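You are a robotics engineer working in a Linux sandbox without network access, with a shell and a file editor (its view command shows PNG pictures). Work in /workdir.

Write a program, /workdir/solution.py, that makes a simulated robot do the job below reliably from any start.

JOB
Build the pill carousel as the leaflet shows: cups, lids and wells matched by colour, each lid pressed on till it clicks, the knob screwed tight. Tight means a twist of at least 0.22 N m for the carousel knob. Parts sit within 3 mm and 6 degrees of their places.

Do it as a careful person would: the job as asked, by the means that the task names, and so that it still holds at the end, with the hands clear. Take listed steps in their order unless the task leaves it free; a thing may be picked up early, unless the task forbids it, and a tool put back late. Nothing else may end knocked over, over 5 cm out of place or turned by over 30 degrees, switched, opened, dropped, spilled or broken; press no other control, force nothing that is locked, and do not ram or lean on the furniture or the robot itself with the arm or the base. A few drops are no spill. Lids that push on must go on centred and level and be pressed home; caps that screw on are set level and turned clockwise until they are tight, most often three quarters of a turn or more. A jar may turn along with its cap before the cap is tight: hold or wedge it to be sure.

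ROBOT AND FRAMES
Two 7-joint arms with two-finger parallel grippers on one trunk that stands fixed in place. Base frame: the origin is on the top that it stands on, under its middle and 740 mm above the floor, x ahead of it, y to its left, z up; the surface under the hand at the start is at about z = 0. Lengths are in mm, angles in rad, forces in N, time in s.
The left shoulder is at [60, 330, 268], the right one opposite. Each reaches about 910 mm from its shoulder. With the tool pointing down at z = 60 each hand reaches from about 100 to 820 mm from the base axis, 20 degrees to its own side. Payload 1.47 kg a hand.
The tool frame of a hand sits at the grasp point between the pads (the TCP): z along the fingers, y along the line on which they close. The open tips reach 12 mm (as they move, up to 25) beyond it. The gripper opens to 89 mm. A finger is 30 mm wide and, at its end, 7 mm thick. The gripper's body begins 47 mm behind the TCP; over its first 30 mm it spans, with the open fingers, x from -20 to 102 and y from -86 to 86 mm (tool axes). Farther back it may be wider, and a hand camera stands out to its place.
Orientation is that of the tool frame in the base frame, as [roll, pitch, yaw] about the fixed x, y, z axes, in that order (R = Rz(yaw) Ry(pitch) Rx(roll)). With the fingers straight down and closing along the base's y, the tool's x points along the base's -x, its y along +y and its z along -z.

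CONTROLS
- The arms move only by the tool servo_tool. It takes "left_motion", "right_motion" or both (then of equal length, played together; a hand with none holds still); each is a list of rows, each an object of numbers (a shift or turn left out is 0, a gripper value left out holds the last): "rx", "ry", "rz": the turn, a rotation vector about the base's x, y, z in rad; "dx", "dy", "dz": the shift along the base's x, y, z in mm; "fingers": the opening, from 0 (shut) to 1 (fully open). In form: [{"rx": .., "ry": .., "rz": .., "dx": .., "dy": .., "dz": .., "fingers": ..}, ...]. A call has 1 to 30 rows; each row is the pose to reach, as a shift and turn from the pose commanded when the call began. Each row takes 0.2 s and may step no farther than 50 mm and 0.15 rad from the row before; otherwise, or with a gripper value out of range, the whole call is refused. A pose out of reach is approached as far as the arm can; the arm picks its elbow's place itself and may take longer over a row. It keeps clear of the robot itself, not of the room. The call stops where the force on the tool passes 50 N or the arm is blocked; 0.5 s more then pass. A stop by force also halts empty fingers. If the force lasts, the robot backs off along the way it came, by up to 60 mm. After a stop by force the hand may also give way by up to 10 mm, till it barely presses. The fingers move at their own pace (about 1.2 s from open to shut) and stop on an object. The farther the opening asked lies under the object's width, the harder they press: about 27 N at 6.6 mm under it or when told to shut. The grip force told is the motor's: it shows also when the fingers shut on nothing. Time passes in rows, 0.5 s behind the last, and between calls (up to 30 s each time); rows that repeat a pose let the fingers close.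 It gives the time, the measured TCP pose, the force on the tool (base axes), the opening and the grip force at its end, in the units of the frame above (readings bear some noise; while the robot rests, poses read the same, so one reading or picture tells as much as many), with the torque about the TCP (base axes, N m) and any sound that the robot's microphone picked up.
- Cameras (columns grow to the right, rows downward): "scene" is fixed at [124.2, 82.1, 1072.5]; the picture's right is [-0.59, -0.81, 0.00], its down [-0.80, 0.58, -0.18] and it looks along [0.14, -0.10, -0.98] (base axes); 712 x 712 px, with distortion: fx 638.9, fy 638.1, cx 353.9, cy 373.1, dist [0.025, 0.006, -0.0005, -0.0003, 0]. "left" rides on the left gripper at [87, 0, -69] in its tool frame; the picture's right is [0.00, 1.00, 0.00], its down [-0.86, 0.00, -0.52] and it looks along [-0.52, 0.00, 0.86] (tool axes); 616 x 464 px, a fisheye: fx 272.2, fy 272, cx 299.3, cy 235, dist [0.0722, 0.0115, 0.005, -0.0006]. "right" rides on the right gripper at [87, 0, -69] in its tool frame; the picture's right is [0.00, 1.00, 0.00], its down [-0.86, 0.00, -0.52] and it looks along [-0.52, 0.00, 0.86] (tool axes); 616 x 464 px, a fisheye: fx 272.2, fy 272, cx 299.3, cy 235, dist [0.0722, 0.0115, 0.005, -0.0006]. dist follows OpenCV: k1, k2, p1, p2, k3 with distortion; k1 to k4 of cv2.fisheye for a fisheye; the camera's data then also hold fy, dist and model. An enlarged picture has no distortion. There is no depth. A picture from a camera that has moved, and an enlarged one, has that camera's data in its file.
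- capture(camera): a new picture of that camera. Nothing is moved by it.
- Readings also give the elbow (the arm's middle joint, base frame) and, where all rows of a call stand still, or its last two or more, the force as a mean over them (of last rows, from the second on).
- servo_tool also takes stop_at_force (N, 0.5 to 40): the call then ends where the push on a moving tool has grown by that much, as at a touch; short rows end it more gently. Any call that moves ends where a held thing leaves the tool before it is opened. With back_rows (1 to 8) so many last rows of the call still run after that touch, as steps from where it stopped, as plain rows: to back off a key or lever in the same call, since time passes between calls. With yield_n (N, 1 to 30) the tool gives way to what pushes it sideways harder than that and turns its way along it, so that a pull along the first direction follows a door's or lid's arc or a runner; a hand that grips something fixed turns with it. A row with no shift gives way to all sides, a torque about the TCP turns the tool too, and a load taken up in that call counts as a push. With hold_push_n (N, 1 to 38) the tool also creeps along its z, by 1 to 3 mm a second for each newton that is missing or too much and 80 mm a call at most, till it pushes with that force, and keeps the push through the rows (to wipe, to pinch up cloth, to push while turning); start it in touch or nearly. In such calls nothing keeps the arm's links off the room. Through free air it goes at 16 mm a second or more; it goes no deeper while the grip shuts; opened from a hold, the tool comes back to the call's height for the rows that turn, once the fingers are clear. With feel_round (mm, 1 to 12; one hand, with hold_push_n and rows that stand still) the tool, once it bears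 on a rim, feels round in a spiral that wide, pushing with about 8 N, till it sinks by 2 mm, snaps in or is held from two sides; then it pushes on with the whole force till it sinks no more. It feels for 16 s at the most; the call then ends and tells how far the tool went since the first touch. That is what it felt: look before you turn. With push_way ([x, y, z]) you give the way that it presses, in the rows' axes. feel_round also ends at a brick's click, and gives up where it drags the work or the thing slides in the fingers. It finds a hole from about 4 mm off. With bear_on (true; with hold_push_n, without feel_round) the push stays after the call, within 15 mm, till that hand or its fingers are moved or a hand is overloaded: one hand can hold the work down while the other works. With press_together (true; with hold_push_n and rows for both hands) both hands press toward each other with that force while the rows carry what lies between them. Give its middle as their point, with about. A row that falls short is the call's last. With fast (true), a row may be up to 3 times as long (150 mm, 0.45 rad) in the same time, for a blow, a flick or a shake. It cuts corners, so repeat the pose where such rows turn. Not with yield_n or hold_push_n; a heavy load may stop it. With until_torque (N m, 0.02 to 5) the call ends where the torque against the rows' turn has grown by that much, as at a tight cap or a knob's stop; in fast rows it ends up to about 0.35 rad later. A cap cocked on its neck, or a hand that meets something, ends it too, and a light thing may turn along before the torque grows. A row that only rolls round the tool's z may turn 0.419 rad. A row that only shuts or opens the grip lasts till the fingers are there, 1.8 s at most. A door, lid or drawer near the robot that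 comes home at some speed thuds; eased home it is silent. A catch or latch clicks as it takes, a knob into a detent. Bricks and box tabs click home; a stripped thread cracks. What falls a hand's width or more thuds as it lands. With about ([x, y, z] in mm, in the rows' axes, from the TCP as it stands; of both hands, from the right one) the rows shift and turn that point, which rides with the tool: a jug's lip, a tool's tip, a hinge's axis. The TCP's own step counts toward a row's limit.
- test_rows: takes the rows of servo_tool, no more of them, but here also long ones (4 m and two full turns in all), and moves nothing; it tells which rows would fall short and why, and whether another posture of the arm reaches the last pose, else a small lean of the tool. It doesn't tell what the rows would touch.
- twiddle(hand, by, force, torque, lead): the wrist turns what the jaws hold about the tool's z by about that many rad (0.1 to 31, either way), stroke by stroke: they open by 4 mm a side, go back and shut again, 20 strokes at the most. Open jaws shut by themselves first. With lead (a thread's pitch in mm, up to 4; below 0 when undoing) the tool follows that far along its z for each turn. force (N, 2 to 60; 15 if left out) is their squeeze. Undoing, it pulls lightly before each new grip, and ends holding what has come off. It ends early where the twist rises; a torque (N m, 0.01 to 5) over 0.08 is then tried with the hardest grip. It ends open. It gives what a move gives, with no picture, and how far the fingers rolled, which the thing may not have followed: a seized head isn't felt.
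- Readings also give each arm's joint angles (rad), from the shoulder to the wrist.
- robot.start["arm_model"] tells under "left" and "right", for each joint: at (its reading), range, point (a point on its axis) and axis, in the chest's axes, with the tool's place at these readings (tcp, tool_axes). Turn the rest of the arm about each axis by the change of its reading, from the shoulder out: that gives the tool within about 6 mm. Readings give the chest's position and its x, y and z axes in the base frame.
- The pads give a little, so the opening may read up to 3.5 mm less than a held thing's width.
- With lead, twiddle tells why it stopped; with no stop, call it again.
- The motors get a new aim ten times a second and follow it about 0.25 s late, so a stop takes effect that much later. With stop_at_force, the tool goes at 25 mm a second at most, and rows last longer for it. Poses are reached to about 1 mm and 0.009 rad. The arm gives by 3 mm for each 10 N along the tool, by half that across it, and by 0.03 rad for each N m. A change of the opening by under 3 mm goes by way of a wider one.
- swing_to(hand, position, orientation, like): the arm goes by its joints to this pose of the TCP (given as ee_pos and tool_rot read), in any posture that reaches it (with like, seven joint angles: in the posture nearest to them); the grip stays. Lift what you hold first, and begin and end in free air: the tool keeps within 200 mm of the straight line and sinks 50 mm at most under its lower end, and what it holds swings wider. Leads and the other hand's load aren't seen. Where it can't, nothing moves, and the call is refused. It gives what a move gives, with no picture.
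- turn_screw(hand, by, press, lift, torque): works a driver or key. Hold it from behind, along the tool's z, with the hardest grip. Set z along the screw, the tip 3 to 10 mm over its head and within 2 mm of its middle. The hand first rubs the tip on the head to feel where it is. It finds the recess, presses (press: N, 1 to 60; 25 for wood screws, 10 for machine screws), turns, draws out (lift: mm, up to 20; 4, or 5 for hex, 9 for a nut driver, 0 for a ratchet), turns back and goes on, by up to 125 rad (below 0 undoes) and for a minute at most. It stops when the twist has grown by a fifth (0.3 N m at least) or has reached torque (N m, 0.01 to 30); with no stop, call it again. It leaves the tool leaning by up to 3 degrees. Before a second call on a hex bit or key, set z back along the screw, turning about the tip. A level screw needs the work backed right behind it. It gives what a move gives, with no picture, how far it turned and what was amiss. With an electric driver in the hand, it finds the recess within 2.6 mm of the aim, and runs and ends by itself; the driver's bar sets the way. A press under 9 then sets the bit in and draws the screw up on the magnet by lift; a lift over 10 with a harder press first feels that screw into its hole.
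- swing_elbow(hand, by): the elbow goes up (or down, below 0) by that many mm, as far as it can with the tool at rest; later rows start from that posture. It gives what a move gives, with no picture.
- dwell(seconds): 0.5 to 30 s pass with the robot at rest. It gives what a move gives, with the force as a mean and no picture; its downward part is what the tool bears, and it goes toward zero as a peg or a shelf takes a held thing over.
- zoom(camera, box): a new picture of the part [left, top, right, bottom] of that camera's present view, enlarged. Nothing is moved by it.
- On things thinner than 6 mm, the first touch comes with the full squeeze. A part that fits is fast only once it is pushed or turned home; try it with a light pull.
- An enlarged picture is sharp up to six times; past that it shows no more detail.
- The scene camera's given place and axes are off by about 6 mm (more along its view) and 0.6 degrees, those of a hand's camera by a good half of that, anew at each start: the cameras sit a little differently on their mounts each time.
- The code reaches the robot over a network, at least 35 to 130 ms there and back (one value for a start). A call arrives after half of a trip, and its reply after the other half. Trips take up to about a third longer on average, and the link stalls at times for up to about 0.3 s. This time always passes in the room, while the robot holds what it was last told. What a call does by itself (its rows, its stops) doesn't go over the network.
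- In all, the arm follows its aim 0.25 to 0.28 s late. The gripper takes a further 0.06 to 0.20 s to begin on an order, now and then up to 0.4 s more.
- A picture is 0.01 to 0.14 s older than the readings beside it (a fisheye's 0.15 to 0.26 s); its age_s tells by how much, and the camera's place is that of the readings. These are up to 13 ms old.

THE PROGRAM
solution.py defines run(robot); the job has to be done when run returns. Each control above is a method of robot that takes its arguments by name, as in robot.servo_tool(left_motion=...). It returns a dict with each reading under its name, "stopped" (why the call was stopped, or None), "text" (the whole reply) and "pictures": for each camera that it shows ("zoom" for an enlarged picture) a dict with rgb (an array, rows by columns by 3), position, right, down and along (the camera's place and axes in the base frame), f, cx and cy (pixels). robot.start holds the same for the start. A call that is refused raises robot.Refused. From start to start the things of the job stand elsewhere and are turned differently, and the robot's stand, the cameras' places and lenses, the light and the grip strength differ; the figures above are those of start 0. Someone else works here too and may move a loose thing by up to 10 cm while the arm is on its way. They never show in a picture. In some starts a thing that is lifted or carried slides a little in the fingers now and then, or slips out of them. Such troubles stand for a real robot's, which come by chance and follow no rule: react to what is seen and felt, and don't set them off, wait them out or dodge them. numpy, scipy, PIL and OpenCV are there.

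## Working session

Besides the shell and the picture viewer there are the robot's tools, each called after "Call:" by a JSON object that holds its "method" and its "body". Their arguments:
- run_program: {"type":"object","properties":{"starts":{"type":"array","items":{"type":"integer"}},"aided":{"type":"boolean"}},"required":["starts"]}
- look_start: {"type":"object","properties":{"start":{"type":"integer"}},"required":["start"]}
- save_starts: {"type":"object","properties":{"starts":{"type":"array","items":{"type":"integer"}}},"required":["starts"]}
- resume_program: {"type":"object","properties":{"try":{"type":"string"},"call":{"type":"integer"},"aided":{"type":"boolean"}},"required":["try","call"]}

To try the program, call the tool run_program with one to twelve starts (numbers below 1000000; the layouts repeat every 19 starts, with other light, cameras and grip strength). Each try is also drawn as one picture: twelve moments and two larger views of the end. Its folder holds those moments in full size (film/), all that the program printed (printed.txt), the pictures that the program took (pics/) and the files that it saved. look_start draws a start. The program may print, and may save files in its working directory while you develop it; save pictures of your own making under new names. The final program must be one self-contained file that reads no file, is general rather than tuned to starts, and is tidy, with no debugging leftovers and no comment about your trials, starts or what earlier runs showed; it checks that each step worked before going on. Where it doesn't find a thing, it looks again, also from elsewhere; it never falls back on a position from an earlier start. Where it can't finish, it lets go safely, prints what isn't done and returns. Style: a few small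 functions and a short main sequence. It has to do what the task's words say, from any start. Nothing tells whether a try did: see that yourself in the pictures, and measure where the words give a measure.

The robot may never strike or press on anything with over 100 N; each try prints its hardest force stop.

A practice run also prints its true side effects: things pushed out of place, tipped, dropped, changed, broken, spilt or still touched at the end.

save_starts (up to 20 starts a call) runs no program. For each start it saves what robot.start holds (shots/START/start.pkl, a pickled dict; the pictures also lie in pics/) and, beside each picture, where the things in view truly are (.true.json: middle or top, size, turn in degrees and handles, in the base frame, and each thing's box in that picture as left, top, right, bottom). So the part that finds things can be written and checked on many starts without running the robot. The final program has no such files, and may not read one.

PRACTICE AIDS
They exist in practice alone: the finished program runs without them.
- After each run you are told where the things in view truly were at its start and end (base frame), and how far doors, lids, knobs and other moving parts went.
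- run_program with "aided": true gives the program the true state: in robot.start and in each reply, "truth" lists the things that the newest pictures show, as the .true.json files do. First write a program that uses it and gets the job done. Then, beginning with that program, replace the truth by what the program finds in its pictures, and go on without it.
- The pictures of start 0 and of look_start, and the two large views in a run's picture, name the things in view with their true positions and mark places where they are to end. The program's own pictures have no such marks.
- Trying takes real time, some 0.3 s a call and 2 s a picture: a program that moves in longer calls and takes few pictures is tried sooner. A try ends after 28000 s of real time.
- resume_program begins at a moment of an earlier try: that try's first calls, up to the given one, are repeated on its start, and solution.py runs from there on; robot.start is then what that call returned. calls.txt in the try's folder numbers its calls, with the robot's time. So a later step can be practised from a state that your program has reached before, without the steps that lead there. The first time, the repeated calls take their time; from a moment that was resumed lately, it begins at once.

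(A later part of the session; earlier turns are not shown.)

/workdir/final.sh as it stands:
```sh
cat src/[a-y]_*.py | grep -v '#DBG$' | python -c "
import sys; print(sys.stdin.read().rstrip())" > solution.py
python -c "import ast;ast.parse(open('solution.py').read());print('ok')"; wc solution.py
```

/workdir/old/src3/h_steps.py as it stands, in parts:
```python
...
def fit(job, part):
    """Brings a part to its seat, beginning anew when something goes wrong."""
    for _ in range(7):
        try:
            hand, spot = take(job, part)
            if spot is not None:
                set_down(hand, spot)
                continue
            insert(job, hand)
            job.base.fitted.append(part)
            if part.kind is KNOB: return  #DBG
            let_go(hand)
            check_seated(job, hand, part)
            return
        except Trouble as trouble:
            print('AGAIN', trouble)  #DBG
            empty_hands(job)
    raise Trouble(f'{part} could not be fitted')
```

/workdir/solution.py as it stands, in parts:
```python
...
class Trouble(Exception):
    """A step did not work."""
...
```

View /workdir/v/end_044.png

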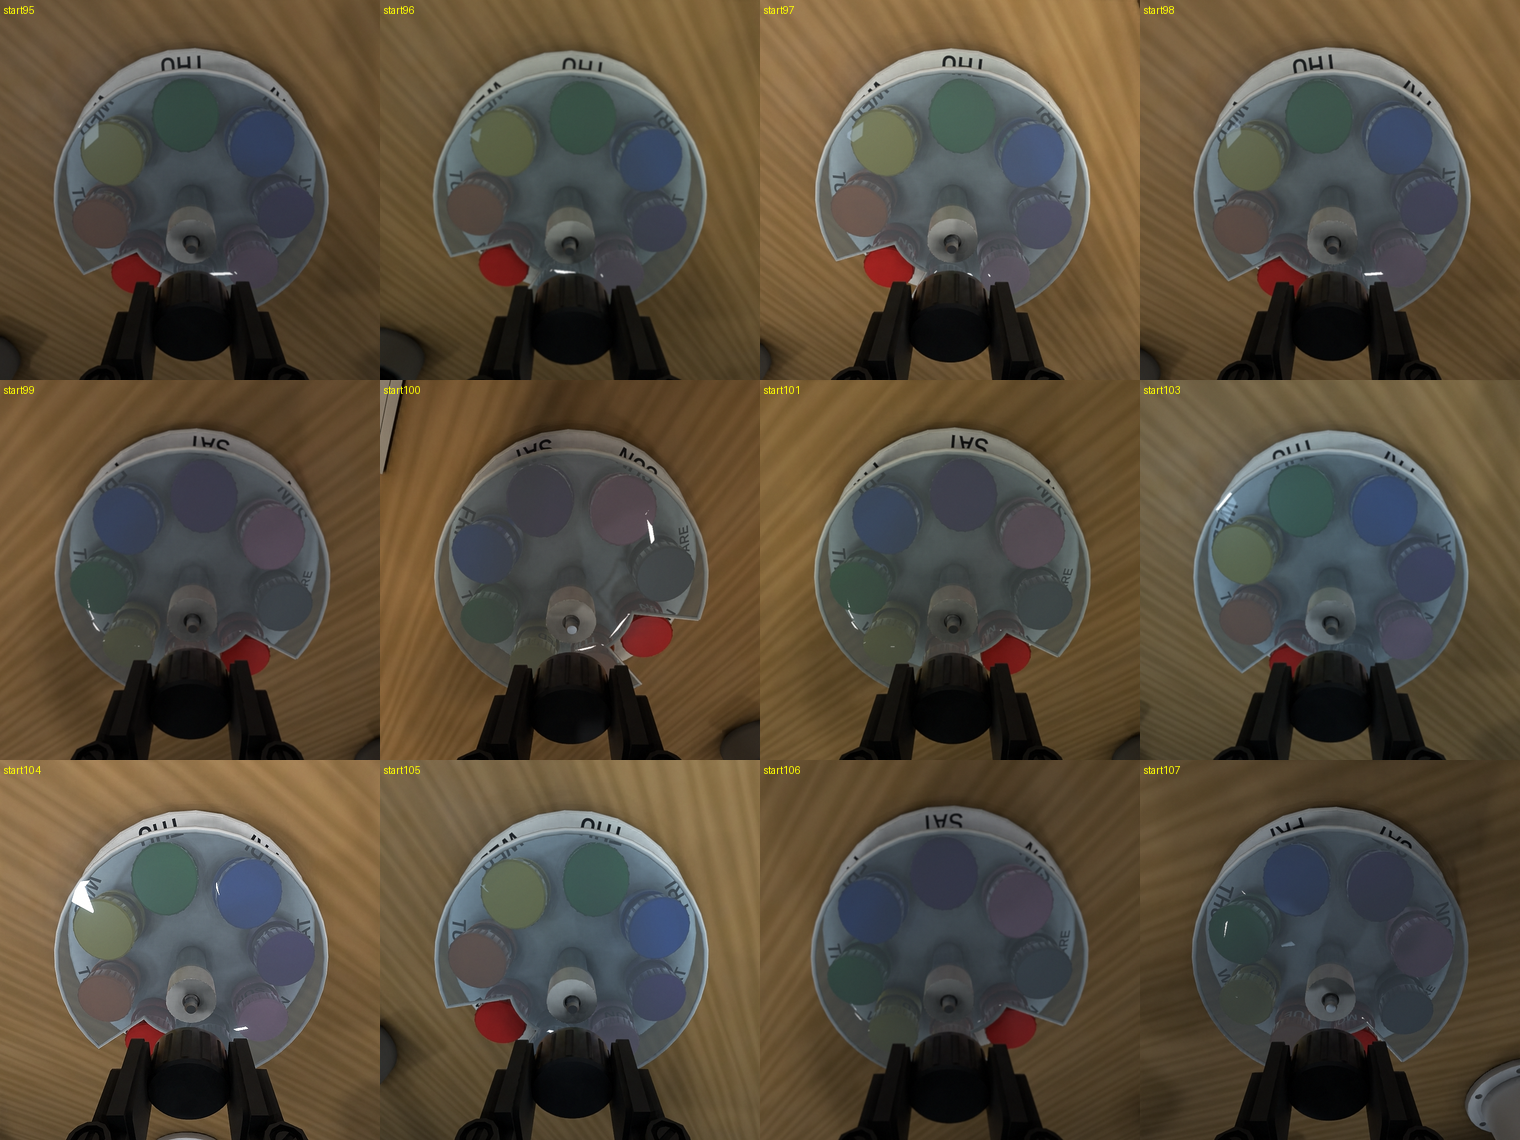

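View /workdir/v/fin_044.png

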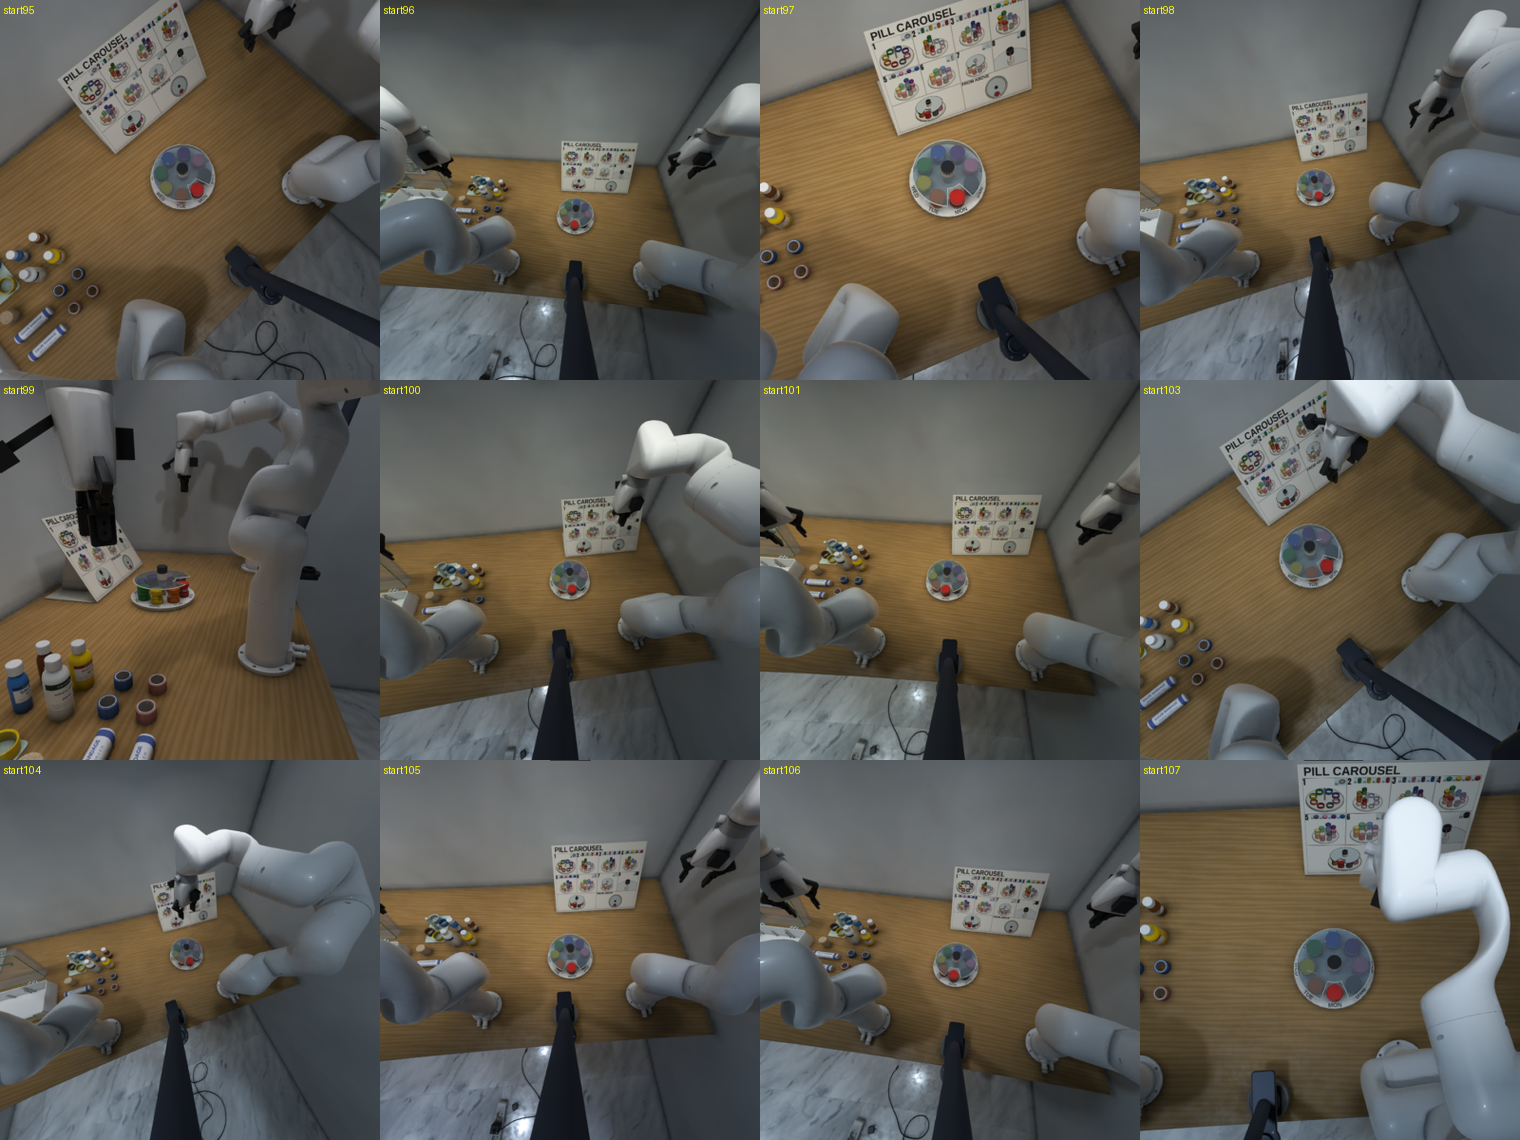

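```bash
cd /workdir && cat src/m_main.py && grep -n "DBG" src/[a-l]_*.py | cut -c1-200
```

```text
# ---------------------------------------------------------------- the whole job

GIVE_UP = 10   # failures with one part


def attempt(job, part):
    """Brings a part to its seat, by way of a free spot if one grip does not do."""
    if part.pose is None or part.fallen:
        recover(job, part)
    hand, goal = take(job, part, detour=True)
    if goal[2] == 0:
        set_down(hand, [goal])
        hand, _ = take(job, part, detour=False)
    insert(job, hand)
    if part.kind is KNOB:
        screw_tight(job, hand)
    job.base.fitted.append(part)
    let_go(hand)
    if part.kind in (CUP, SLEEVE, COVER):
        check_seated(job, hand, part)


def fit(job, part):
    """Makes attempts at a part, each from other postures than those that failed, till it is in its place."""
    for hand in job.hands:
        hand.failed = []
    for job.failures in range(GIVE_UP):
        try:
            empty_hands(job)
            if job.failures in (3, 6):
                review_parts(job, part)
            attempt(job, part)
        except Trouble as trouble:
            print('AGAIN', trouble)  #DBG
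            reason = trouble
            for hand in job.hands:
                hand.failed.append(hand.goal)
        if part in job.base.fitted:
            return
    raise Trouble(f'{part} could not be fitted: {reason}')


def stand_clear(job):
    """Lets go of everything and draws both hands back."""
    for step in [lambda: empty_hands(job)] * 2 + [hand.retire for hand in job.hands] * 2:
        with suppress(Trouble):
            step()


def run(robot):
    job = Job(robot)
    try:
        survey(job)
        for part in job.parts:
            fit(job, part)
    except Trouble as trouble:
        print(f'Stopped, as {trouble}. Not fitted:', ', '.join(map(str, job.loose)))
    finally:
        stand_clear(job)
src/a_head.py:12:import pickle, time  #DBG
src/a_head.py:13:np.set_printoptions(precision=2, suppress=True, linewidth=200)  #DBG
src/d_parts.py:93:        self.note = (round(float(share), 2), round(float(self.colour_error([view], found[:3])), 2))  #DBG
src/d_parts.py:112:            part.merit = merit  #DBG
src/d_parts.py:169:        self.note = (round(float(share), 2), round(float(self.colour_match(view, pose)), 2))  #DBG
src/d_parts.py:195:    print('  mount', hand.name, (values - given)[:6] * np.repeat([1, 1000], 3), base.pose, np.array([(abs(misfit(view, seen, base.pose)) < 0.4).sum() / seen[-1] for view, seen in ed
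src/f_hand.py:124:            print('  refused', self.name, halvings, self.joints, q, position, self.held)  #DBG
src/f_hand.py:126:        print('  DIVERTED', q, self.joints) if abs(self.joints - q).max() > 0.5 else 0  #DBG
src/f_hand.py:187:        before = self.commanded[0], self.joints  #DBG
src/f_hand.py:189:        self.job.moves.append((self.name, reply['time'], shift, turn, len(rows), options, *before, self.position, self.joints, bool(reply['stopped']), self.reading('wrist_force')))  
src/f_hand.py:201:        self.job.calls += 1  #DBG
src/g_job.py:14:        self.log, self.moves, self.calls = [], [], 0  #DBG
src/g_job.py:19:        self.calls += 1  #DBG
src/g_job.py:24:        for line in self.reply['text'].split('\n'):  #DBG
src/g_job.py:25:            if not line.startswith(('left_', 'right_', 'time', 'chest', 'left joints', 'right joints', 'hardest', 'stops so', 'head pan')) and 'grew' not in line and 'changed by as muc
src/h_steps.py:85:            part.merit = 0  #DBG
src/h_steps.py:87:    job.log += [dump(view, 'survey') for view in views]  #DBG
src/h_steps.py:88:    print('  found', ' '.join(f'{p.colour[:2]}{p.kind.name[0]}:' + (f'{p.merit:.2f}' if p.pose is not None else 'NONE') for p in job.loose))  #DBG
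src/h_steps.py:158:                print('  leeway', job.leeway) if job.leeway else 0  #DBG
src/h_steps.py:183:    hand.job.log.append(dump(view, 'take', part, part.pose))  #DBG
src/h_steps.py:202:    print(f'{hand.job.reply["time"]:.0f} take', part, hand.name, part.pose, getattr(part, 'note', ''), 'tilt %.2f' % np.arcsin(hand.axes[2, 0]), 'gap', hand.gap, 'grip', hand.grip) 
src/h_steps.py:272:        job.log.append(dump(view, 'base', None, job.base.pose, len(job.base.fitted)))  #DBG
src/h_steps.py:284:    hand.job.log.append(dump(view, 'held', part, expected))  #DBG
src/h_steps.py:288:    print('     held %.2f' % share, (pose[:3] - expected[:3]) @ hand.axes)  #DBG
src/h_steps.py:308:    print('     base', base.pose[[0, 1, 3]], base.note)  #DBG
src/h_steps.py:322:        print('     in', hand.position - position, hand.reading('wrist_force'), 'snap' in heard)  #DBG
src/h_steps.py:325:            print('     felt', hand.position - position, hand.reading('wrist_force'))  #DBG
src/h_steps.py:338:    print('     seated %.2f' % share, 'notch %.1f' % np.degrees(twist) if twist else '')  #DBG
src/i_fall.py:75:    print('  places', [(round(float(s), 2), p) for s, p in sorted(places, key=lambda place: -place[0])[:4]])  #DBG
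src/i_fall.py:113:    print('     hollow %.3f' % evidence)  #DBG
src/i_fall.py:147:    print('  silhouette', part, len(views), values, np.array([-fit.fun for _, fit in fits]), 'inside %.2f beside %.2f support %.2f' % (inside, beside, support))  #DBG
src/i_fall.py:160:    job.log += [dict(dump(view, 'inspect', part, place), things=things_now(job)) for view in views]  #DBG
src/i_fall.py:178:        print('  on its seat', part, pose)  #DBG
src/i_fall.py:183:        job.log += [dict(dump(view, 'search', part), things=things_now(job)) for view in views if not hasattr(view, 'logged') and not setattr(view, 'logged', 1)]  #DBG
src/i_fall.py:259:    print('  turn', part, hand.name, part.pose, grip, 'shift' if len(yaws) == 1 else '', spot[:2])  #DBG
src/k_knob.py:24:    print('  holding', len(plans), np.arcsin(hand.axes[2, 0]), hand.position - (away + 140 * along), hand.reading('wrist_force'))  #DBG
src/k_knob.py:50:        print('  rolled', rolled, reached, away is not None, hand.position)  #DBG
```

```bash
cd /workdir && python - <<'E'
p='src/m_main.py'
s=open(p).read()
s=s.replace("""            print('AGAIN', trouble)  #DBG
            reason = trouble
""","""            print(f'An attempt at {part} failed, as {trouble}.')
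""").replace("raise Trouble(f'{part} could not be fitted: {reason}')","raise Trouble(f'{part} could not be fitted')")
open(p,'w').write(s)
E
sh final.sh && diff old/solution_final11.py solution.py; python -m pyflakes solution.py 2>/dev/null; awk 'length>120' solution.py | wc -l; rm -rf old/src12; cp -r src old/src12; cp solution.py old/solution_final12.py
```

```text
ok
 1532 10108 77064 solution.py
1508c1508
<             reason = trouble
---
>             print(f'An attempt at {part} failed, as {trouble}.')
1513c1513
<     raise Trouble(f'{part} could not be fitted: {reason}')
---
>     raise Trouble(f'{part} could not be fitted')
0
```

Call:
{"method": "run_program", "body": {"starts": [108,109,110,111,112,113,140,114,115,116,117,118], "aided": false}}

```text
start 108: the program ran to its end; ended at 1103 s after 436 calls; force stops 0; side effects: none; picture: runs/045_start108/film.png
truly, at the start (base frame, mm): carousel base middle [342.0, -78.0, 50.0], turned -93.0 degrees; red pill cup middle [271.0, 280.0, 21.0], turned 58.0 degrees; orange pill cup middle [428.0, 237.0, 21.0], turned 86.0 degrees; yellow pill cup middle [301.0, 113.0, 21.0], turned -98.0 degrees; green pill cup middle [537.0, 265.0, 21.0], turned -48.0 degrees; blue pill cup middle [396.0, 162.0, 21.0], turned 3.0 degrees; purple pill cup middle [215.0, 93.0, 21.0], turned 136.0 degrees; pink pill cup middle [369.0, 273.0, 21.0], turned -166.0 degrees; grey pill cup middle [272.0, 213.0, 21.0], turned -140.0 degrees; spacer sleeve middle [456.0, 146.0, 26.0], turned -164.0 degrees; carousel cover middle [625.0, 130.0, 13.0], turned -92.0 degrees; red cup lid middle [382.0, -231.0, 7.0], turned -84.0 degrees; orange cup lid middle [388.0, -479.0, 7.0], turned 4.0 degrees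; yellow cup lid middle [469.0, -269.0, 7.0], turned -133.0 degrees; green cup lid middle [201.0, -229.0, 7.0], turned -93.0 degrees; blue cup lid middle [360.0, -396.0, 7.0], turned 80.0 degrees
truly, at the end (base frame, mm): carousel base middle [342.0, -78.0, 50.0], turned -94.0 degrees; red pill cup middle [275.0, -74.0, 35.0], turned 27.0 degrees; orange pill cup middle [298.0, -27.0, 35.0], turned 116.0 degrees; yellow pill cup middle [347.0, -10.0, 35.0], turned -88.0 degrees; green pill cup middle [394.0, -33.0, 35.0], turned -108.0 degrees; blue pill cup middle [410.0, -83.0, 35.0], turned -78.0 degrees; purple pill cup middle [387.0, -129.0, 35.0], turned -144.0 degrees; pink pill cup middle [338.0, -146.0, 35.0], turned -68.0 degrees; grey pill cup middle [291.0, -123.0, 35.0], turned -179.0 degrees; spacer sleeve middle [342.0, -79.0, 40.0], turned -175.0 degrees; carousel cover middle [343.0, -78.0, 78.0], turned 154.0 degrees; red cup lid middle [275.0, -74.0, 53.0], turned -25.0 degrees; orange cup lid middle [298.0, -27.0, 53.0], turned 124.0 degrees; yellow cup lid middle [347.0, -10.0, 53.0], turned -164.0 degrees; green cup lid middle [394.0, -33.0, 53.0], turned -4.0 degrees; blue cup lid middle [410.0, -83.0, 53.0], turned -160.0 degrees
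An attempt at the pink cup failed, as the pink cup is not where it was.

start 109: the program ran to its end; ended at 995 s after 421 calls; force stops 0; side effects: none; picture: runs/045_start109/film.png
truly, at the start (base frame, mm): carousel base middle [274.0, 21.0, 50.0], turned -95.0 degrees; red pill cup middle [263.0, 407.0, 21.0], turned 93.0 degrees; orange pill cup middle [461.0, 232.0, 21.0], turned -92.0 degrees; yellow pill cup middle [433.0, 167.0, 21.0], turned -53.0 degrees; green pill cup middle [474.0, 314.0, 21.0], turned 105.0 degrees; blue pill cup middle [343.0, 199.0, 21.0], turned -63.0 degrees; purple pill cup middle [180.0, 187.0, 21.0], turned 90.0 degrees; pink pill cup middle [333.0, 286.0, 21.0], turned 62.0 degrees; grey pill cup middle [248.0, 181.0, 21.0], turned 148.0 degrees; spacer sleeve middle [396.0, 361.0, 26.0], turned 20.0 degrees; carousel cover middle [627.0, 234.0, 13.0], turned -77.0 degrees; red cup lid middle [381.0, -133.0, 7.0], turned -76.0 degrees; orange cup lid middle [314.0, -323.0, 7.0], turned 118.0 degrees; yellow cup lid middle [459.0, -220.0, 7.0], turned -148.0 degrees; green cup lid middle [254.0, -148.0, 7.0], turned -99.0 degrees; blue cup lid middle [221.0, -271.0, 7.0], turned -79.0 degrees
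truly, at the end (base frame, mm): carousel base middle [274.0, 22.0, 50.0], turned -94.0 degrees; red pill cup middle [206.0, 27.0, 35.0], turned -46.0 degrees; orange pill cup middle [230.0, 73.0, 35.0], turned -61.0 degrees; yellow pill cup middle [279.0, 89.0, 35.0], turned -62.0 degrees; green pill cup middle [326.0, 66.0, 35.0], turned 76.0 degrees; blue pill cup middle [342.0, 17.0, 35.0], turned -143.0 degrees; purple pill cup middle [319.0, -29.0, 35.0], turned 160.0 degrees; pink pill cup middle [269.0, -46.0, 35.0], turned 43.0 degrees; grey pill cup middle [223.0, -22.0, 35.0], turned 118.0 degrees; spacer sleeve middle [274.0, 21.0, 40.0], turned -39.0 degrees; carousel cover middle [274.0, 22.0, 78.0], turned 154.0 degrees; red cup lid middle [206.0, 27.0, 53.0], turned -56.0 degrees; orange cup lid middle [230.0, 73.0, 53.0], turned 118.0 degrees; yellow cup lid middle [279.0, 89.0, 53.0], turned -108.0 degrees; green cup lid middle [326.0, 66.0, 53.0], turned -58.0 degrees; blue cup lid middle [342.0, 17.0, 53.0], turned -69.0 degrees

start 110: the program ran to its end; ended at 1076 s after 452 calls; force stops 0; side effects: none; picture: runs/045_start110/film.png
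truly, at the start (base frame, mm): carousel base middle [338.0, 27.0, 50.0], turned -90.0 degrees; red pill cup middle [185.0, 303.0, 21.0], turned -67.0 degrees; orange pill cup middle [403.0, 239.0, 21.0], turned 98.0 degrees; yellow pill cup middle [279.0, 171.0, 21.0], turned -108.0 degrees; green pill cup middle [353.0, 320.0, 21.0], turned -86.0 degrees; blue pill cup middle [347.0, 196.0, 21.0], turned -81.0 degrees; purple pill cup middle [145.0, 95.0, 21.0], turned -72.0 degrees; pink pill cup middle [366.0, 398.0, 21.0], turned -118.0 degrees; grey pill cup middle [157.0, 208.0, 21.0], turned -21.0 degrees; spacer sleeve middle [478.0, 82.0, 26.0], turned -119.0 degrees; carousel cover middle [612.0, 299.0, 13.0], turned -169.0 degrees; red cup lid middle [366.0, -144.0, 7.0], turned -100.0 degrees; orange cup lid middle [225.0, -226.0, 7.0], turned -87.0 degrees; yellow cup lid middle [468.0, -219.0, 7.0], turned -52.0 degrees; green cup lid middle [149.0, -95.0, 7.0], turned -172.0 degrees; blue cup lid middle [271.0, -371.0, 7.0], turned 169.0 degrees
truly, at the end (base frame, mm): carousel base middle [337.0, 20.0, 50.0], turned -90.0 degrees; red pill cup middle [270.0, 20.0, 35.0], turned -166.0 degrees; orange pill cup middle [289.0, 68.0, 35.0], turned 29.0 degrees; yellow pill cup middle [338.0, 88.0, 35.0], turned -88.0 degrees; green pill cup middle [385.0, 68.0, 35.0], turned -105.0 degrees; blue pill cup middle [405.0, 21.0, 35.0], turned -130.0 degrees; purple pill cup middle [385.0, -27.0, 35.0], turned 19.0 degrees; pink pill cup middle [338.0, -48.0, 35.0], turned -148.0 degrees; grey pill cup middle [289.0, -28.0, 35.0], turned -30.0 degrees; spacer sleeve middle [337.0, 19.0, 40.0], turned -113.0 degrees; carousel cover middle [337.0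, 20.0, 78.0], turned 158.0 degrees; red cup lid middle [270.0, 20.0, 53.0], turned -119.0 degrees; orange cup lid middle [289.0, 68.0, 53.0], turned 13.0 degrees; yellow cup lid middle [338.0, 88.0, 53.0], turned -1.0 degrees; green cup lid middle [385.0, 68.0, 53.0], turned -122.0 degrees; blue cup lid middle [405.0, 21.0, 53.0], turned -100.0 degrees
An attempt at the orange cup failed, as the orange cup is not where it was.

start 111: the program ran to its end; ended at 2115 s after 882 calls; force stops 0; side effects: none; picture: runs/045_start111/film.png
truly, at the start (base frame, mm): carousel base middle [293.0, -30.0, 50.0], turned -90.0 degrees; red pill cup middle [166.0, 315.0, 21.0], turned -54.0 degrees; orange pill cup middle [331.0, 137.0, 21.0], turned 139.0 degrees; yellow pill cup middle [273.0, 124.0, 21.0], turned -84.0 degrees; green pill cup middle [442.0, 270.0, 21.0], turned -113.0 degrees; blue pill cup middle [321.0, 233.0, 21.0], turned -106.0 degrees; purple pill cup middle [179.0, 136.0, 21.0], turned 150.0 degrees; pink pill cup middle [262.0, 305.0, 21.0], turned 76.0 degrees; grey pill cup middle [166.0, 251.0, 21.0], turned 95.0 degrees; spacer sleeve middle [459.0, 104.0, 26.0], turned -176.0 degrees; carousel cover middle [595.0, 262.0, 13.0], turned -9.0 degrees; red cup lid middle [220.0, -199.0, 7.0], turned -19.0 degrees; orange cup lid middle [295.0, -317.0, 7.0], turned -92.0 degrees; yellow cup lid middle [362.0, -299.0, 7.0], turned -57.0 degrees; green cup lid middle [123.0, -198.0, 7.0], turned 152.0 degrees; blue cup lid middle [174.0, -434.0, 7.0], turned 8.0 degrees
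truly, at the end (base frame, mm): carousel base middle [293.0, -30.0, 50.0], turned -90.0 degrees; red pill cup middle [225.0, -31.0, 35.0], turned -151.0 degrees; orange pill cup middle [246.0, 18.0, 35.0], turned -162.0 degrees; yellow pill cup middle [293.0, 38.0, 35.0], turned -85.0 degrees; green pill cup middle [342.0, 18.0, 35.0], turned -174.0 degrees; blue pill cup middle [362.0, -30.0, 35.0], turned -156.0 degrees; purple pill cup middle [341.0, -78.0, 35.0], turned -111.0 degrees; pink pill cup middle [293.0, -98.0, 35.0], turned -37.0 degrees; grey pill cup middle [245.0, -78.0, 35.0], turned 64.0 degrees; spacer sleeve middle [293.0, -31.0, 40.0], turned -175.0 degrees; carousel cover middle [293.0, -31.0, 79.0], turned 157.0 degrees; red cup lid middle [225.0, -31.0, 53.0], turned -29.0 degrees; orange cup lid middle [246.0, 18.0, 53.0], turned 162.0 degrees; yellow cup lid middle [293.0, 38.0, 53.0], turned -61.0 degrees; green cup lid middle [342.0, 18.0, 53.0], turned -158.0 degrees; blue cup lid middle [362.0, -30.0, 53.0], turned 137.0 degrees
An attempt at the pink cup failed, as the pink cup is not in the fingers.
An attempt at the orange lid failed, as the orange lid has slid in the fingers.
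An attempt at the black knob failed, as the black knob is not in the fingers.
An attempt at the black knob failed, as no hand can reach the black knob.
An attempt at the black knob failed, as no hand can reach the black knob.
An attempt at the black knob failed, as no hand can reach the black knob.
An attempt at the black knob failed, as no hand can reach the black knob.
An attempt at the black knob failed, as no hand can reach the black knob.
An attempt at the black knob failed, as no hand can reach the black knob.
An attempt at the black knob failed, as no hand can reach the black knob.
An attempt at the black knob failed, as no hand can reach the black knob.
An attempt at the black knob failed, as no hand can reach the black knob.
Stopped, as the black knob could not be fitted. Not fitted: the black knob

start 112: the program ran to its end; ended at 2045 s after 1074 calls; force stops 0; side effects: none; picture: runs/045_start112/film.png
truly, at the start (base frame, mm): carousel base middle [333.0, -258.0, 50.0], turned -88.0 degrees; red pill cup middle [137.0, 45.0, 21.0], turned -140.0 degrees; orange pill cup middle [437.0, -8.0, 21.0], turned 138.0 degrees; yellow pill cup middle [319.0, -97.0, 21.0], turned -85.0 degrees; green pill cup middle [370.0, 106.0, 21.0], turned -137.0 degrees; blue pill cup middle [315.0, -24.0, 21.0], turned -141.0 degrees; purple pill cup middle [145.0, -189.0, 21.0], turned -121.0 degrees; pink pill cup middle [407.0, -72.0, 21.0], turned -179.0 degrees; grey pill cup middle [208.0, -27.0, 21.0], turned -26.0 degrees; spacer sleeve middle [419.0, -404.0, 26.0], turned 54.0 degrees; carousel cover middle [616.0, 16.0, 13.0], turned 145.0 degrees; red cup lid middle [360.0, -423.0, 7.0], turned -102.0 degrees; orange cup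 lid middle [356.0, -585.0, 7.0], turned -71.0 degrees; yellow cup lid middle [463.0, -529.0, 7.0], turned 107.0 degrees; green cup lid middle [292.0, -435.0, 7.0], turned 155.0 degrees; blue cup lid middle [139.0, -561.0, 7.0], turned -153.0 degrees
truly, at the end (base frame, mm): carousel base middle [333.0, -258.0, 50.0], turned -88.0 degrees; red pill cup middle [266.0, -261.0, 35.0], turned -129.0 degrees; orange pill cup middle [284.0, -212.0, 35.0], turned 117.0 degrees; yellow pill cup middle [331.0, -190.0, 35.0], turned -145.0 degrees; green pill cup middle [379.0, -208.0, 35.0], turned -167.0 degrees; blue pill cup middle [401.0, -254.0, 35.0], turned 99.0 degrees; pink pill cup middle [337.0, -326.0, 35.0], turned 121.0 degrees; grey pill cup middle [288.0, -307.0, 35.0], turned -156.0 degrees; spacer sleeve middle [419.0, -404.0, 26.0], turned 54.0 degrees; carousel cover middle [616.0, 16.0, 13.0], turned 145.0 degrees; red cup lid middle [266.0, -261.0, 53.0], turned -2.0 degrees; orange cup lid middle [284.0, -212.0, 53.0], turned 9.0 degrees; yellow cup lid middle [331.0, -190.0, 53.0], turned -173.0 degrees; green cup lid middle [379.0, -208.0, 53.0], turned 146.0 degrees; blue cup lid middle [139.0, -561.0, 7.0], turned -153.0 degrees; purple cup lid middle [384.0, -303.0, 53.0], turned -32.0 degrees
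An attempt at the purple cup failed, as the left arm has no clear way.
An attempt at the purple cup failed, as the left arm has no clear way.
An attempt at the blue lid failed, as the blue lid is not where it was.
An attempt at the blue lid failed, as the blue lid is not in the fingers.
An attempt at the blue lid failed, as the blue lid is not in the fingers.
An attempt at the blue lid failed, as the blue lid is not to be found.
An attempt at the blue lid failed, as the blue lid is not in the fingers.
An attempt at the blue lid failed, as the blue lid is not to be found.
An attempt at the blue lid failed, as the blue lid is not to be found.
An attempt at the blue lid failed, as the blue lid is not to be found.
An attempt at the blue lid failed, as the blue lid is not in the fingers.
An attempt at the blue lid failed, as the blue lid is not to be found.
Stopped, as the blue lid could not be fitted. Not fitted: the blue lid, the white sleeve, the white cover, the black knob

start 113: the program ran to its end; ended at 976 s after 415 calls; force stops 0; side effects: none; picture: runs/045_start113/film.png
truly, at the start (base frame, mm): carousel base middle [327.0, -72.0, 50.0], turned -88.0 degrees; red pill cup middle [288.0, 206.0, 21.0], turned -150.0 degrees; orange pill cup middle [462.0, 167.0, 21.0], turned -81.0 degrees; yellow pill cup middle [442.0, 84.0, 21.0], turned 104.0 degrees; green pill cup middle [459.0, 271.0, 21.0], turned -96.0 degrees; blue pill cup middle [364.0, 130.0, 21.0], turned -121.0 degrees; purple pill cup middle [231.0, 84.0, 21.0], turned 118.0 degrees; pink pill cup middle [385.0, 212.0, 21.0], turned -140.0 degrees; grey pill cup middle [218.0, 201.0, 21.0], turned -114.0 degrees; spacer sleeve middle [309.0, 278.0, 26.0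], turned -51.0 degrees; carousel cover middle [635.0, 169.0, 13.0], turned 39.0 degrees; red cup lid middle [332.0, -235.0, 7.0], turned -85.0 degrees; orange cup lid middle [313.0, -401.0, 7.0], turned 117.0 degrees; yellow cup lid middle [407.0, -311.0, 7.0], turned -98.0 degrees; green cup lid middle [237.0, -260.0, 7.0], turned -141.0 degrees; blue cup lid middle [144.0, -432.0, 7.0], turned -32.0 degrees
truly, at the end (base frame, mm): carousel base middle [326.0, -71.0, 50.0], turned -88.0 degrees; red pill cup middle [258.0, -73.0, 35.0], turned 131.0 degrees; orange pill cup middle [276.0, -24.0, 35.0], turned -40.0 degrees; yellow pill cup middle [323.0, -2.0, 35.0], turned 117.0 degrees; green pill cup middle [373.0, -21.0, 35.0], turned -107.0 degrees; blue pill cup middle [394.0, -67.0, 35.0], turned -160.0 degrees; purple pill cup middle [376.0, -116.0, 35.0], turned -160.0 degrees; pink pill cup middle [330.0, -139.0, 35.0], turned -139.0 degrees; grey pill cup middle [281.0, -120.0, 35.0], turned 167.0 degrees; spacer sleeve middle [326.0, -70.0, 40.0], turned -102.0 degrees; carousel cover middle [326.0, -70.0, 78.0], turned 160.0 degrees; red cup lid middle [258.0, -73.0, 53.0], turned -24.0 degrees; orange cup lid middle [276.0, -24.0, 53.0], turned 167.0 degrees; yellow cup lid middle [323.0, -2.0, 53.0], turned -137.0 degrees; green cup lid middle [373.0, -21.0, 53.0], turned -122.0 degrees; blue cup lid middle [394.0, -67.0, 53.0], turned 99.0 degrees

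start 140: the program ran to its end; ended at 1264 s after 531 calls; force stops 0; side effects: none; picture: runs/045_start140/film.png
truly, at the start (base frame, mm): carousel base middle [250.0, -20.0, 50.0], turned -90.0 degrees; red pill cup middle [-9.0, 216.0, 21.0], turned 0.0 degrees; orange pill cup middle [301.0, 130.0, 21.0], turned -105.0 degrees; yellow pill cup middle [241.0, 132.0, 21.0], turned -4.0 degrees; green pill cup middle [307.0, 292.0, 21.0], turned 145.0 degrees; blue pill cup middle [238.0, 216.0, 21.0], turned 26.0 degrees; purple pill cup middle [60.0, 107.0, 21.0], turned 150.0 degrees; pink pill cup middle [206.0, 293.0, 21.0], turned -78.0 degrees; grey pill cup middle [168.0, 185.0, 21.0], turned -43.0 degrees; spacer sleeve middle [414.0, -102.0, 26.0], turned -14.0 degrees; carousel cover middle [455.0, 205.0, 13.0], turned -84.0 degrees; red cup lid middle [180.0, -173.0, 7.0], turned -33.0 degrees; orange cup lid middle [205.0, -405.0, 7.0], turned -14.0 degrees; yellow cup lid middle [361.0, -290.0, 7.0], turned -64.0 degrees; green cup lid middle [152.0, -280.0, 7.0], turned -103.0 degrees; blue cup lid middle [134.0, -431.0, 7.0], turned -139.0 degrees
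truly, at the end (base frame, mm): carousel base middle [250.0, -20.0, 50.0], turned -90.0 degrees; red pill cup middle [182.0, -19.0, 35.0], turned 9.0 degrees; orange pill cup middle [203.0, 28.0, 35.0], turned -48.0 degrees; yellow pill cup middle [250.0, 48.0, 35.0], turned 25.0 degrees; green pill cup middle [299.0, 28.0, 35.0], turned 86.0 degrees; blue pill cup middle [319.0, -20.0, 35.0], turned 35.0 degrees; purple pill cup middle [298.0, -68.0, 35.0], turned -133.0 degrees; pink pill cup middle [249.0, -89.0, 35.0], turned -40.0 degrees; grey pill cup middle [202.0, -68.0, 35.0], turned -55.0 degrees; spacer sleeve middle [250.0, -20.0, 40.0], turned -5.0 degrees; carousel cover middle [251.0, -20.0, 78.0], turned 158.0 degrees; red cup lid middle [182.0, -19.0, 53.0], turned -113.0 degrees; orange cup lid middle [203.0, 28.0, 53.0], turned -111.0 degrees; yellow cup lid middle [250.0, 48.0, 53.0], turned -65.0 degrees; green cup lid middle [299.0, 28.0, 53.0], turned 7.0 degrees; blue cup lid middle [319.0, -20.0, 53.0], turned -21.0 degrees
An attempt at the purple cup failed, as the purple cup is not where it was.
An attempt at the orange lid failed, as the orange lid has slid in the fingers.

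start 114: the program ran to its end; ended at 1132 s after 473 calls; force stops 0; side effects: none; picture: runs/045_start114/film.png
truly, at the start (base frame, mm): carousel base middle [345.0, -71.0, 50.0], turned -92.0 degrees; red pill cup middle [139.0, 234.0, 21.0], turned 34.0 degrees; orange pill cup middle [453.0, 241.0, 21.0], turned 56.0 degrees; yellow pill cup middle [427.0, 150.0, 21.0], turned -79.0 degrees; green pill cup middle [333.0, 305.0, 21.0], turned 80.0 degrees; blue pill cup middle [303.0, 86.0, 21.0], turned -69.0 degrees; purple pill cup middle [187.0, 19.0, 21.0], turned -49.0 degrees; pink pill cup middle [339.0, 230.0, 21.0], turned -120.0 degrees; grey pill cup middle [205.0, 177.0, 21.0], turned -68.0 degrees; spacer sleeve middle [426.0, 72.0, 26.0], turned -103.0 degrees; carousel cover middle [651.0, 213.0, 13.0], turned 114.0 degrees; red cup lid middle [321.0, -248.0, 7.0], turned -90.0 degrees; orange cup lid middle [259.0, -318.0, 7.0], turned 105.0 degrees; yellow cup lid middle [387.0, -228.0, 7.0], turned -67.0 degrees; green cup lid middle [226.0, -246.0, 7.0], turned -155.0 degrees; blue cup lid middle [271.0, -391.0, 7.0], turned 24.0 degrees
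truly, at the end (base frame, mm): carousel base middle [345.0, -73.0, 50.0], turned -92.0 degrees; red pill cup middle [277.0, -70.0, 35.0], turned -26.0 degrees; orange pill cup middle [298.0, -23.0, 35.0], turned 86.0 degrees; yellow pill cup middle [347.0, -5.0, 35.0], turned -79.0 degrees; green pill cup middle [395.0, -26.0, 35.0], turned 21.0 degrees; blue pill cup middle [413.0, -75.0, 35.0], turned -129.0 degrees; purple pill cup middle [392.0, -122.0, 35.0], turned 39.0 degrees; pink pill cup middle [343.0, -141.0, 35.0], turned -122.0 degrees; grey pill cup middle [295.0, -120.0, 35.0], turned -138.0 degrees; spacer sleeve middle [344.0, -73.0, 40.0], turned -116.0 degrees; carousel cover middle [345.0, -73.0, 78.0], turned 155.0 degrees; red cup lid middle [277.0, -70.0, 53.0], turned -28.0 degrees; orange cup lid middle [298.0, -23.0, 53.0], turned 84.0 degrees; yellow cup lid middle [347.0, -5.0, 53.0], turned -77.0 degrees; green cup lid middle [395.0, -26.0, 53.0], turned -125.0 degrees; blue cup lid middle [413.0, -75.0, 53.0], turned 124.0 degrees
An attempt at the orange lid failed, as the orange lid is not where it was.

start 115: the program ran to its end; ended at 1131 s after 486 calls; force stops 0; side effects: none; picture: runs/045_start115/film.png
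truly, at the start (base frame, mm): carousel base middle [336.0, 14.0, 50.0], turned -91.0 degrees; red pill cup middle [314.0, 416.0, 21.0], turned 5.0 degrees; orange pill cup middle [453.0, 194.0, 21.0], turned -136.0 degrees; yellow pill cup middle [374.0, 183.0, 21.0], turned 102.0 degrees; green pill cup middle [433.0, 283.0, 21.0], turned -89.0 degrees; blue pill cup middle [287.0, 282.0, 21.0], turned 142.0 degrees; purple pill cup middle [165.0, 107.0, 21.0], turned -95.0 degrees; pink pill cup middle [354.0, 321.0, 21.0], turned 122.0 degrees; grey pill cup middle [196.0, 269.0, 21.0], turned -165.0 degrees; spacer sleeve middle [396.0, 402.0, 26.0], turned -17.0 degrees; carousel cover middle [622.0, 268.0, 13.0], turned 35.0 degrees; red cup lid middle [325.0, -151.0, 7.0], turned -101.0 degrees; orange cup lid middle [368.0, -361.0, 7.0], turned 45.0 degrees; yellow cup lid middle [473.0, -212.0, 7.0], turned -145.0 degrees; green cup lid middle [155.0, -43.0, 7.0], turned 98.0 degrees; blue cup lid middle [210.0, -296.0, 7.0], turned -84.0 degrees
truly, at the end (base frame, mm): carousel base middle [332.0, 15.0, 50.0], turned -93.0 degrees; red pill cup middle [265.0, 18.0, 35.0], turned -108.0 degrees; orange pill cup middle [287.0, 66.0, 35.0], turned -99.0 degrees; yellow pill cup middle [336.0, 82.0, 35.0], turned 100.0 degrees; green pill cup middle [382.0, 59.0, 35.0], turned -100.0 degrees; blue pill cup middle [400.0, 10.0, 35.0], turned -140.0 degrees; purple pill cup middle [377.0, -37.0, 35.0], turned -15.0 degrees; pink pill cup middle [329.0, -54.0, 35.0], turned 90.0 degrees; grey pill cup middle [282.0, -31.0, 35.0], turned -104.0 degrees; spacer sleeve middle [332.0, 15.0, 40.0], turned -79.0 degrees; carousel cover middle [332.0, 15.0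, 78.0], turned 154.0 degrees; red cup lid middle [265.0, 18.0, 53.0], turned -62.0 degrees; orange cup lid middle [287.0, 66.0, 53.0], turned 104.0 degrees; yellow cup lid middle [336.0, 82.0, 53.0], turned -25.0 degrees; green cup lid middle [382.0, 59.0, 53.0], turned 137.0 degrees; blue cup lid middle [400.0, 10.0, 53.0], turned -85.0 degrees
An attempt at the grey cup failed, as the grey cup is not in the fingers.

start 116: the program ran to its end; ended at 1142 s after 487 calls; force stops 0; side effects: none; picture: runs/045_start116/film.png
truly, at the start (base frame, mm): carousel base middle [370.0, -20.0, 50.0], turned -90.0 degrees; red pill cup middle [158.0, 244.0, 21.0], turned 133.0 degrees; orange pill cup middle [483.0, 196.0, 21.0], turned -141.0 degrees; yellow pill cup middle [400.0, 128.0, 21.0], turned 123.0 degrees; green pill cup middle [308.0, 363.0, 21.0], turned 80.0 degrees; blue pill cup middle [411.0, 240.0, 21.0], turned -42.0 degrees; purple pill cup middle [324.0, 195.0, 21.0], turned 176.0 degrees; pink pill cup middle [464.0, 354.0, 21.0], turned 73.0 degrees; grey pill cup middle [230.0, 167.0, 21.0], turned -57.0 degrees; spacer sleeve middle [506.0, 260.0, 26.0], turned 151.0 degrees; carousel cover middle [645.0, 210.0, 13.0], turned -99.0 degrees; red cup lid middle [336.0, -190.0, 7.0], turned -96.0 degrees; orange cup lid middle [349.0, -365.0, 7.0], turned 72.0 degrees; yellow cup lid middle [477.0, -261.0, 7.0], turned -169.0 degrees; green cup lid middle [258.0, -231.0, 7.0], turned -84.0 degrees; blue cup lid middle [274.0, -415.0, 7.0], turned -53.0 degrees
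truly, at the end (base frame, mm): carousel base middle [369.0, -21.0, 50.0], turned -90.0 degrees; red pill cup middle [302.0, -20.0, 35.0], turned 83.0 degrees; orange pill cup middle [322.0, 28.0, 35.0], turned -113.0 degrees; yellow pill cup middle [369.0, 48.0, 35.0], turned 132.0 degrees; green pill cup middle [418.0, 27.0, 35.0], turned 50.0 degrees; blue pill cup middle [438.0, -21.0, 35.0], turned -103.0 degrees; purple pill cup middle [418.0, -69.0, 35.0], turned -135.0 degrees; pink pill cup middle [369.0, -89.0, 35.0], turned -71.0 degrees; grey pill cup middle [321.0, -68.0, 35.0], turned -87.0 degrees; spacer sleeve middle [370.0, -21.0, 40.0], turned 111.0 degrees; carousel cover middle [370.0, -21.0, 78.0], turned 158.0 degrees; red cup lid middle [302.0, -20.0, 53.0], turned -47.0 degrees; orange cup lid middle [322.0, 28.0, 53.0], turned 130.0 degrees; yellow cup lid middle [369.0, 48.0, 53.0], turned 148.0 degrees; green cup lid middle [418.0, 27.0, 53.0], turned -135.0 degrees; blue cup lid middle [438.0, -21.0, 53.0], turned 26.0 degrees
An attempt at the pink cup failed, as the pink cup is not in the fingers.
An attempt at the green lid failed, as the green lid has slid in the fingers.

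start 117: the program ran to its end; ended at 1166 s after 490 calls; force stops 0; side effects: none; picture: runs/045_start117/film.png
truly, at the start (base frame, mm): carousel base middle [360.0, -63.0, 50.0], turned -88.0 degrees; red pill cup middle [238.0, 236.0, 21.0], turned -1.0 degrees; orange pill cup middle [441.0, 118.0, 21.0], turned -146.0 degrees; yellow pill cup middle [352.0, 91.0, 21.0], turned 137.0 degrees; green pill cup middle [453.0, 267.0, 21.0], turned -168.0 degrees; blue pill cup middle [331.0, 152.0, 21.0], turned -70.0 degrees; purple pill cup middle [173.0, -28.0, 21.0], turned -82.0 degrees; pink pill cup middle [413.0, 189.0, 21.0], turned 17.0 degrees; grey pill cup middle [240.0, 112.0, 21.0], turned -171.0 degrees; spacer sleeve middle [99.0, 45.0, 26.0], turned 3.0 degrees; carousel cover middle [643.0, 156.0, 13.0], turned 44.0 degrees; red cup lid middle [312.0, -210.0, 7.0], turned -86.0 degrees; orange cup lid middle [377.0, -388.0, 7.0], turned -79.0 degrees; yellow cup lid middle [516.0, -240.0, 7.0], turned -93.0 degrees; green cup lid middle [187.0, -171.0, 7.0], turned 54.0 degrees; blue cup lid middle [118.0, -439.0, 7.0], turned -44.0 degrees
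truly, at the end (base frame, mm): carousel base middle [359.0, -66.0, 50.0], turned -89.0 degrees; red pill cup middle [291.0, -66.0, 35.0], turned 27.0 degrees; orange pill cup middle [310.0, -18.0, 35.0], turned -97.0 degrees; yellow pill cup middle [358.0, 3.0, 35.0], turned 154.0 degrees; green pill cup middle [406.0, -17.0, 35.0], turned -180.0 degrees; blue pill cup middle [427.0, -64.0, 35.0], turned -112.0 degrees; purple pill cup middle [408.0, -113.0, 35.0], turned 7.0 degrees; pink pill cup middle [360.0, -133.0, 35.0], turned 17.0 degrees; grey pill cup middle [312.0, -114.0, 35.0], turned 167.0 degrees; spacer sleeve middle [359.0, -66.0, 40.0], turned 35.0 degrees; carousel cover middle [359.0, -66.0, 78.0], turned 158.0 degrees; red cup lid middle [291.0, -66.0, 53.0], turned -38.0 degrees; orange cup lid middle [310.0, -18.0, 53.0], turned -30.0 degrees; yellow cup lid middle [358.0, 3.0, 53.0], turned -74.0 degrees; green cup lid middle [406.0, -17.0, 53.0], turned 22.0 degrees; blue cup lid middle [427.0, -64.0, 53.0], turned 114.0 degrees
An attempt at the white sleeve failed, as the white sleeve is not in the fingers.

start 118: the program ran to its end; ended at 1047 s after 440 calls; force stops 0; side effects: none; picture: runs/045_start118/film.png
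truly, at the start (base frame, mm): carousel base middle [381.0, 36.0, 50.0], turned -91.0 degrees; red pill cup middle [147.0, 409.0, 21.0], turned 29.0 degrees; orange pill cup middle [462.0, 232.0, 21.0], turned 86.0 degrees; yellow pill cup middle [291.0, 194.0, 21.0], turned -107.0 degrees; green pill cup middle [403.0, 336.0, 21.0], turned -36.0 degrees; blue pill cup middle [387.0, 265.0, 21.0], turned -96.0 degrees; purple pill cup middle [226.0, 152.0, 21.0], turned -121.0 degrees; pink pill cup middle [305.0, 387.0, 21.0], turned -21.0 degrees; grey pill cup middle [185.0, 302.0, 21.0], turned -153.0 degrees; spacer sleeve middle [470.0, 421.0, 26.0], turned 118.0 degrees; carousel cover middle [641.0, 288.0, 13.0], turned 46.0 degrees; red cup lid middle [356.0, -127.0, 7.0], turned -122.0 degrees; orange cup lid middle [334.0, -319.0, 7.0], turned 117.0 degrees; yellow cup lid middle [450.0, -197.0, 7.0], turned -103.0 degrees; green cup lid middle [162.0, -49.0, 7.0], turned -167.0 degrees; blue cup lid middle [189.0, -351.0, 7.0], turned 149.0 degrees
truly, at the end (base frame, mm): carousel base middle [381.0, 37.0, 50.0], turned -91.0 degrees; red pill cup middle [313.0, 38.0, 35.0], turned -132.0 degrees; orange pill cup middle [334.0, 85.0, 35.0], turned 116.0 degrees; yellow pill cup middle [382.0, 104.0, 35.0], turned -106.0 degrees; green pill cup middle [430.0, 84.0, 35.0], turned -56.0 degrees; blue pill cup middle [449.0, 36.0, 35.0], turned 163.0 degrees; purple pill cup middle [429.0, -11.0, 35.0], turned -50.0 degrees; pink pill cup middle [381.0, -32.0, 35.0], turned -49.0 degrees; grey pill cup middle [333.0, -11.0, 35.0], turned 146.0 degrees; spacer sleeve middle [381.0, 37.0, 40.0], turned 138.0 degrees; carousel cover middle [381.0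, 36.0, 78.0], turned 157.0 degrees; red cup lid middle [313.0, 38.0, 53.0], turned -72.0 degrees; orange cup lid middle [334.0, 85.0, 53.0], turned 167.0 degrees; yellow cup lid middle [382.0, 104.0, 53.0], turned -62.0 degrees; green cup lid middle [430.0, 84.0, 53.0], turned -127.0 degrees; blue cup lid middle [449.0, 36.0, 53.0], turned -51.0 degrees
```

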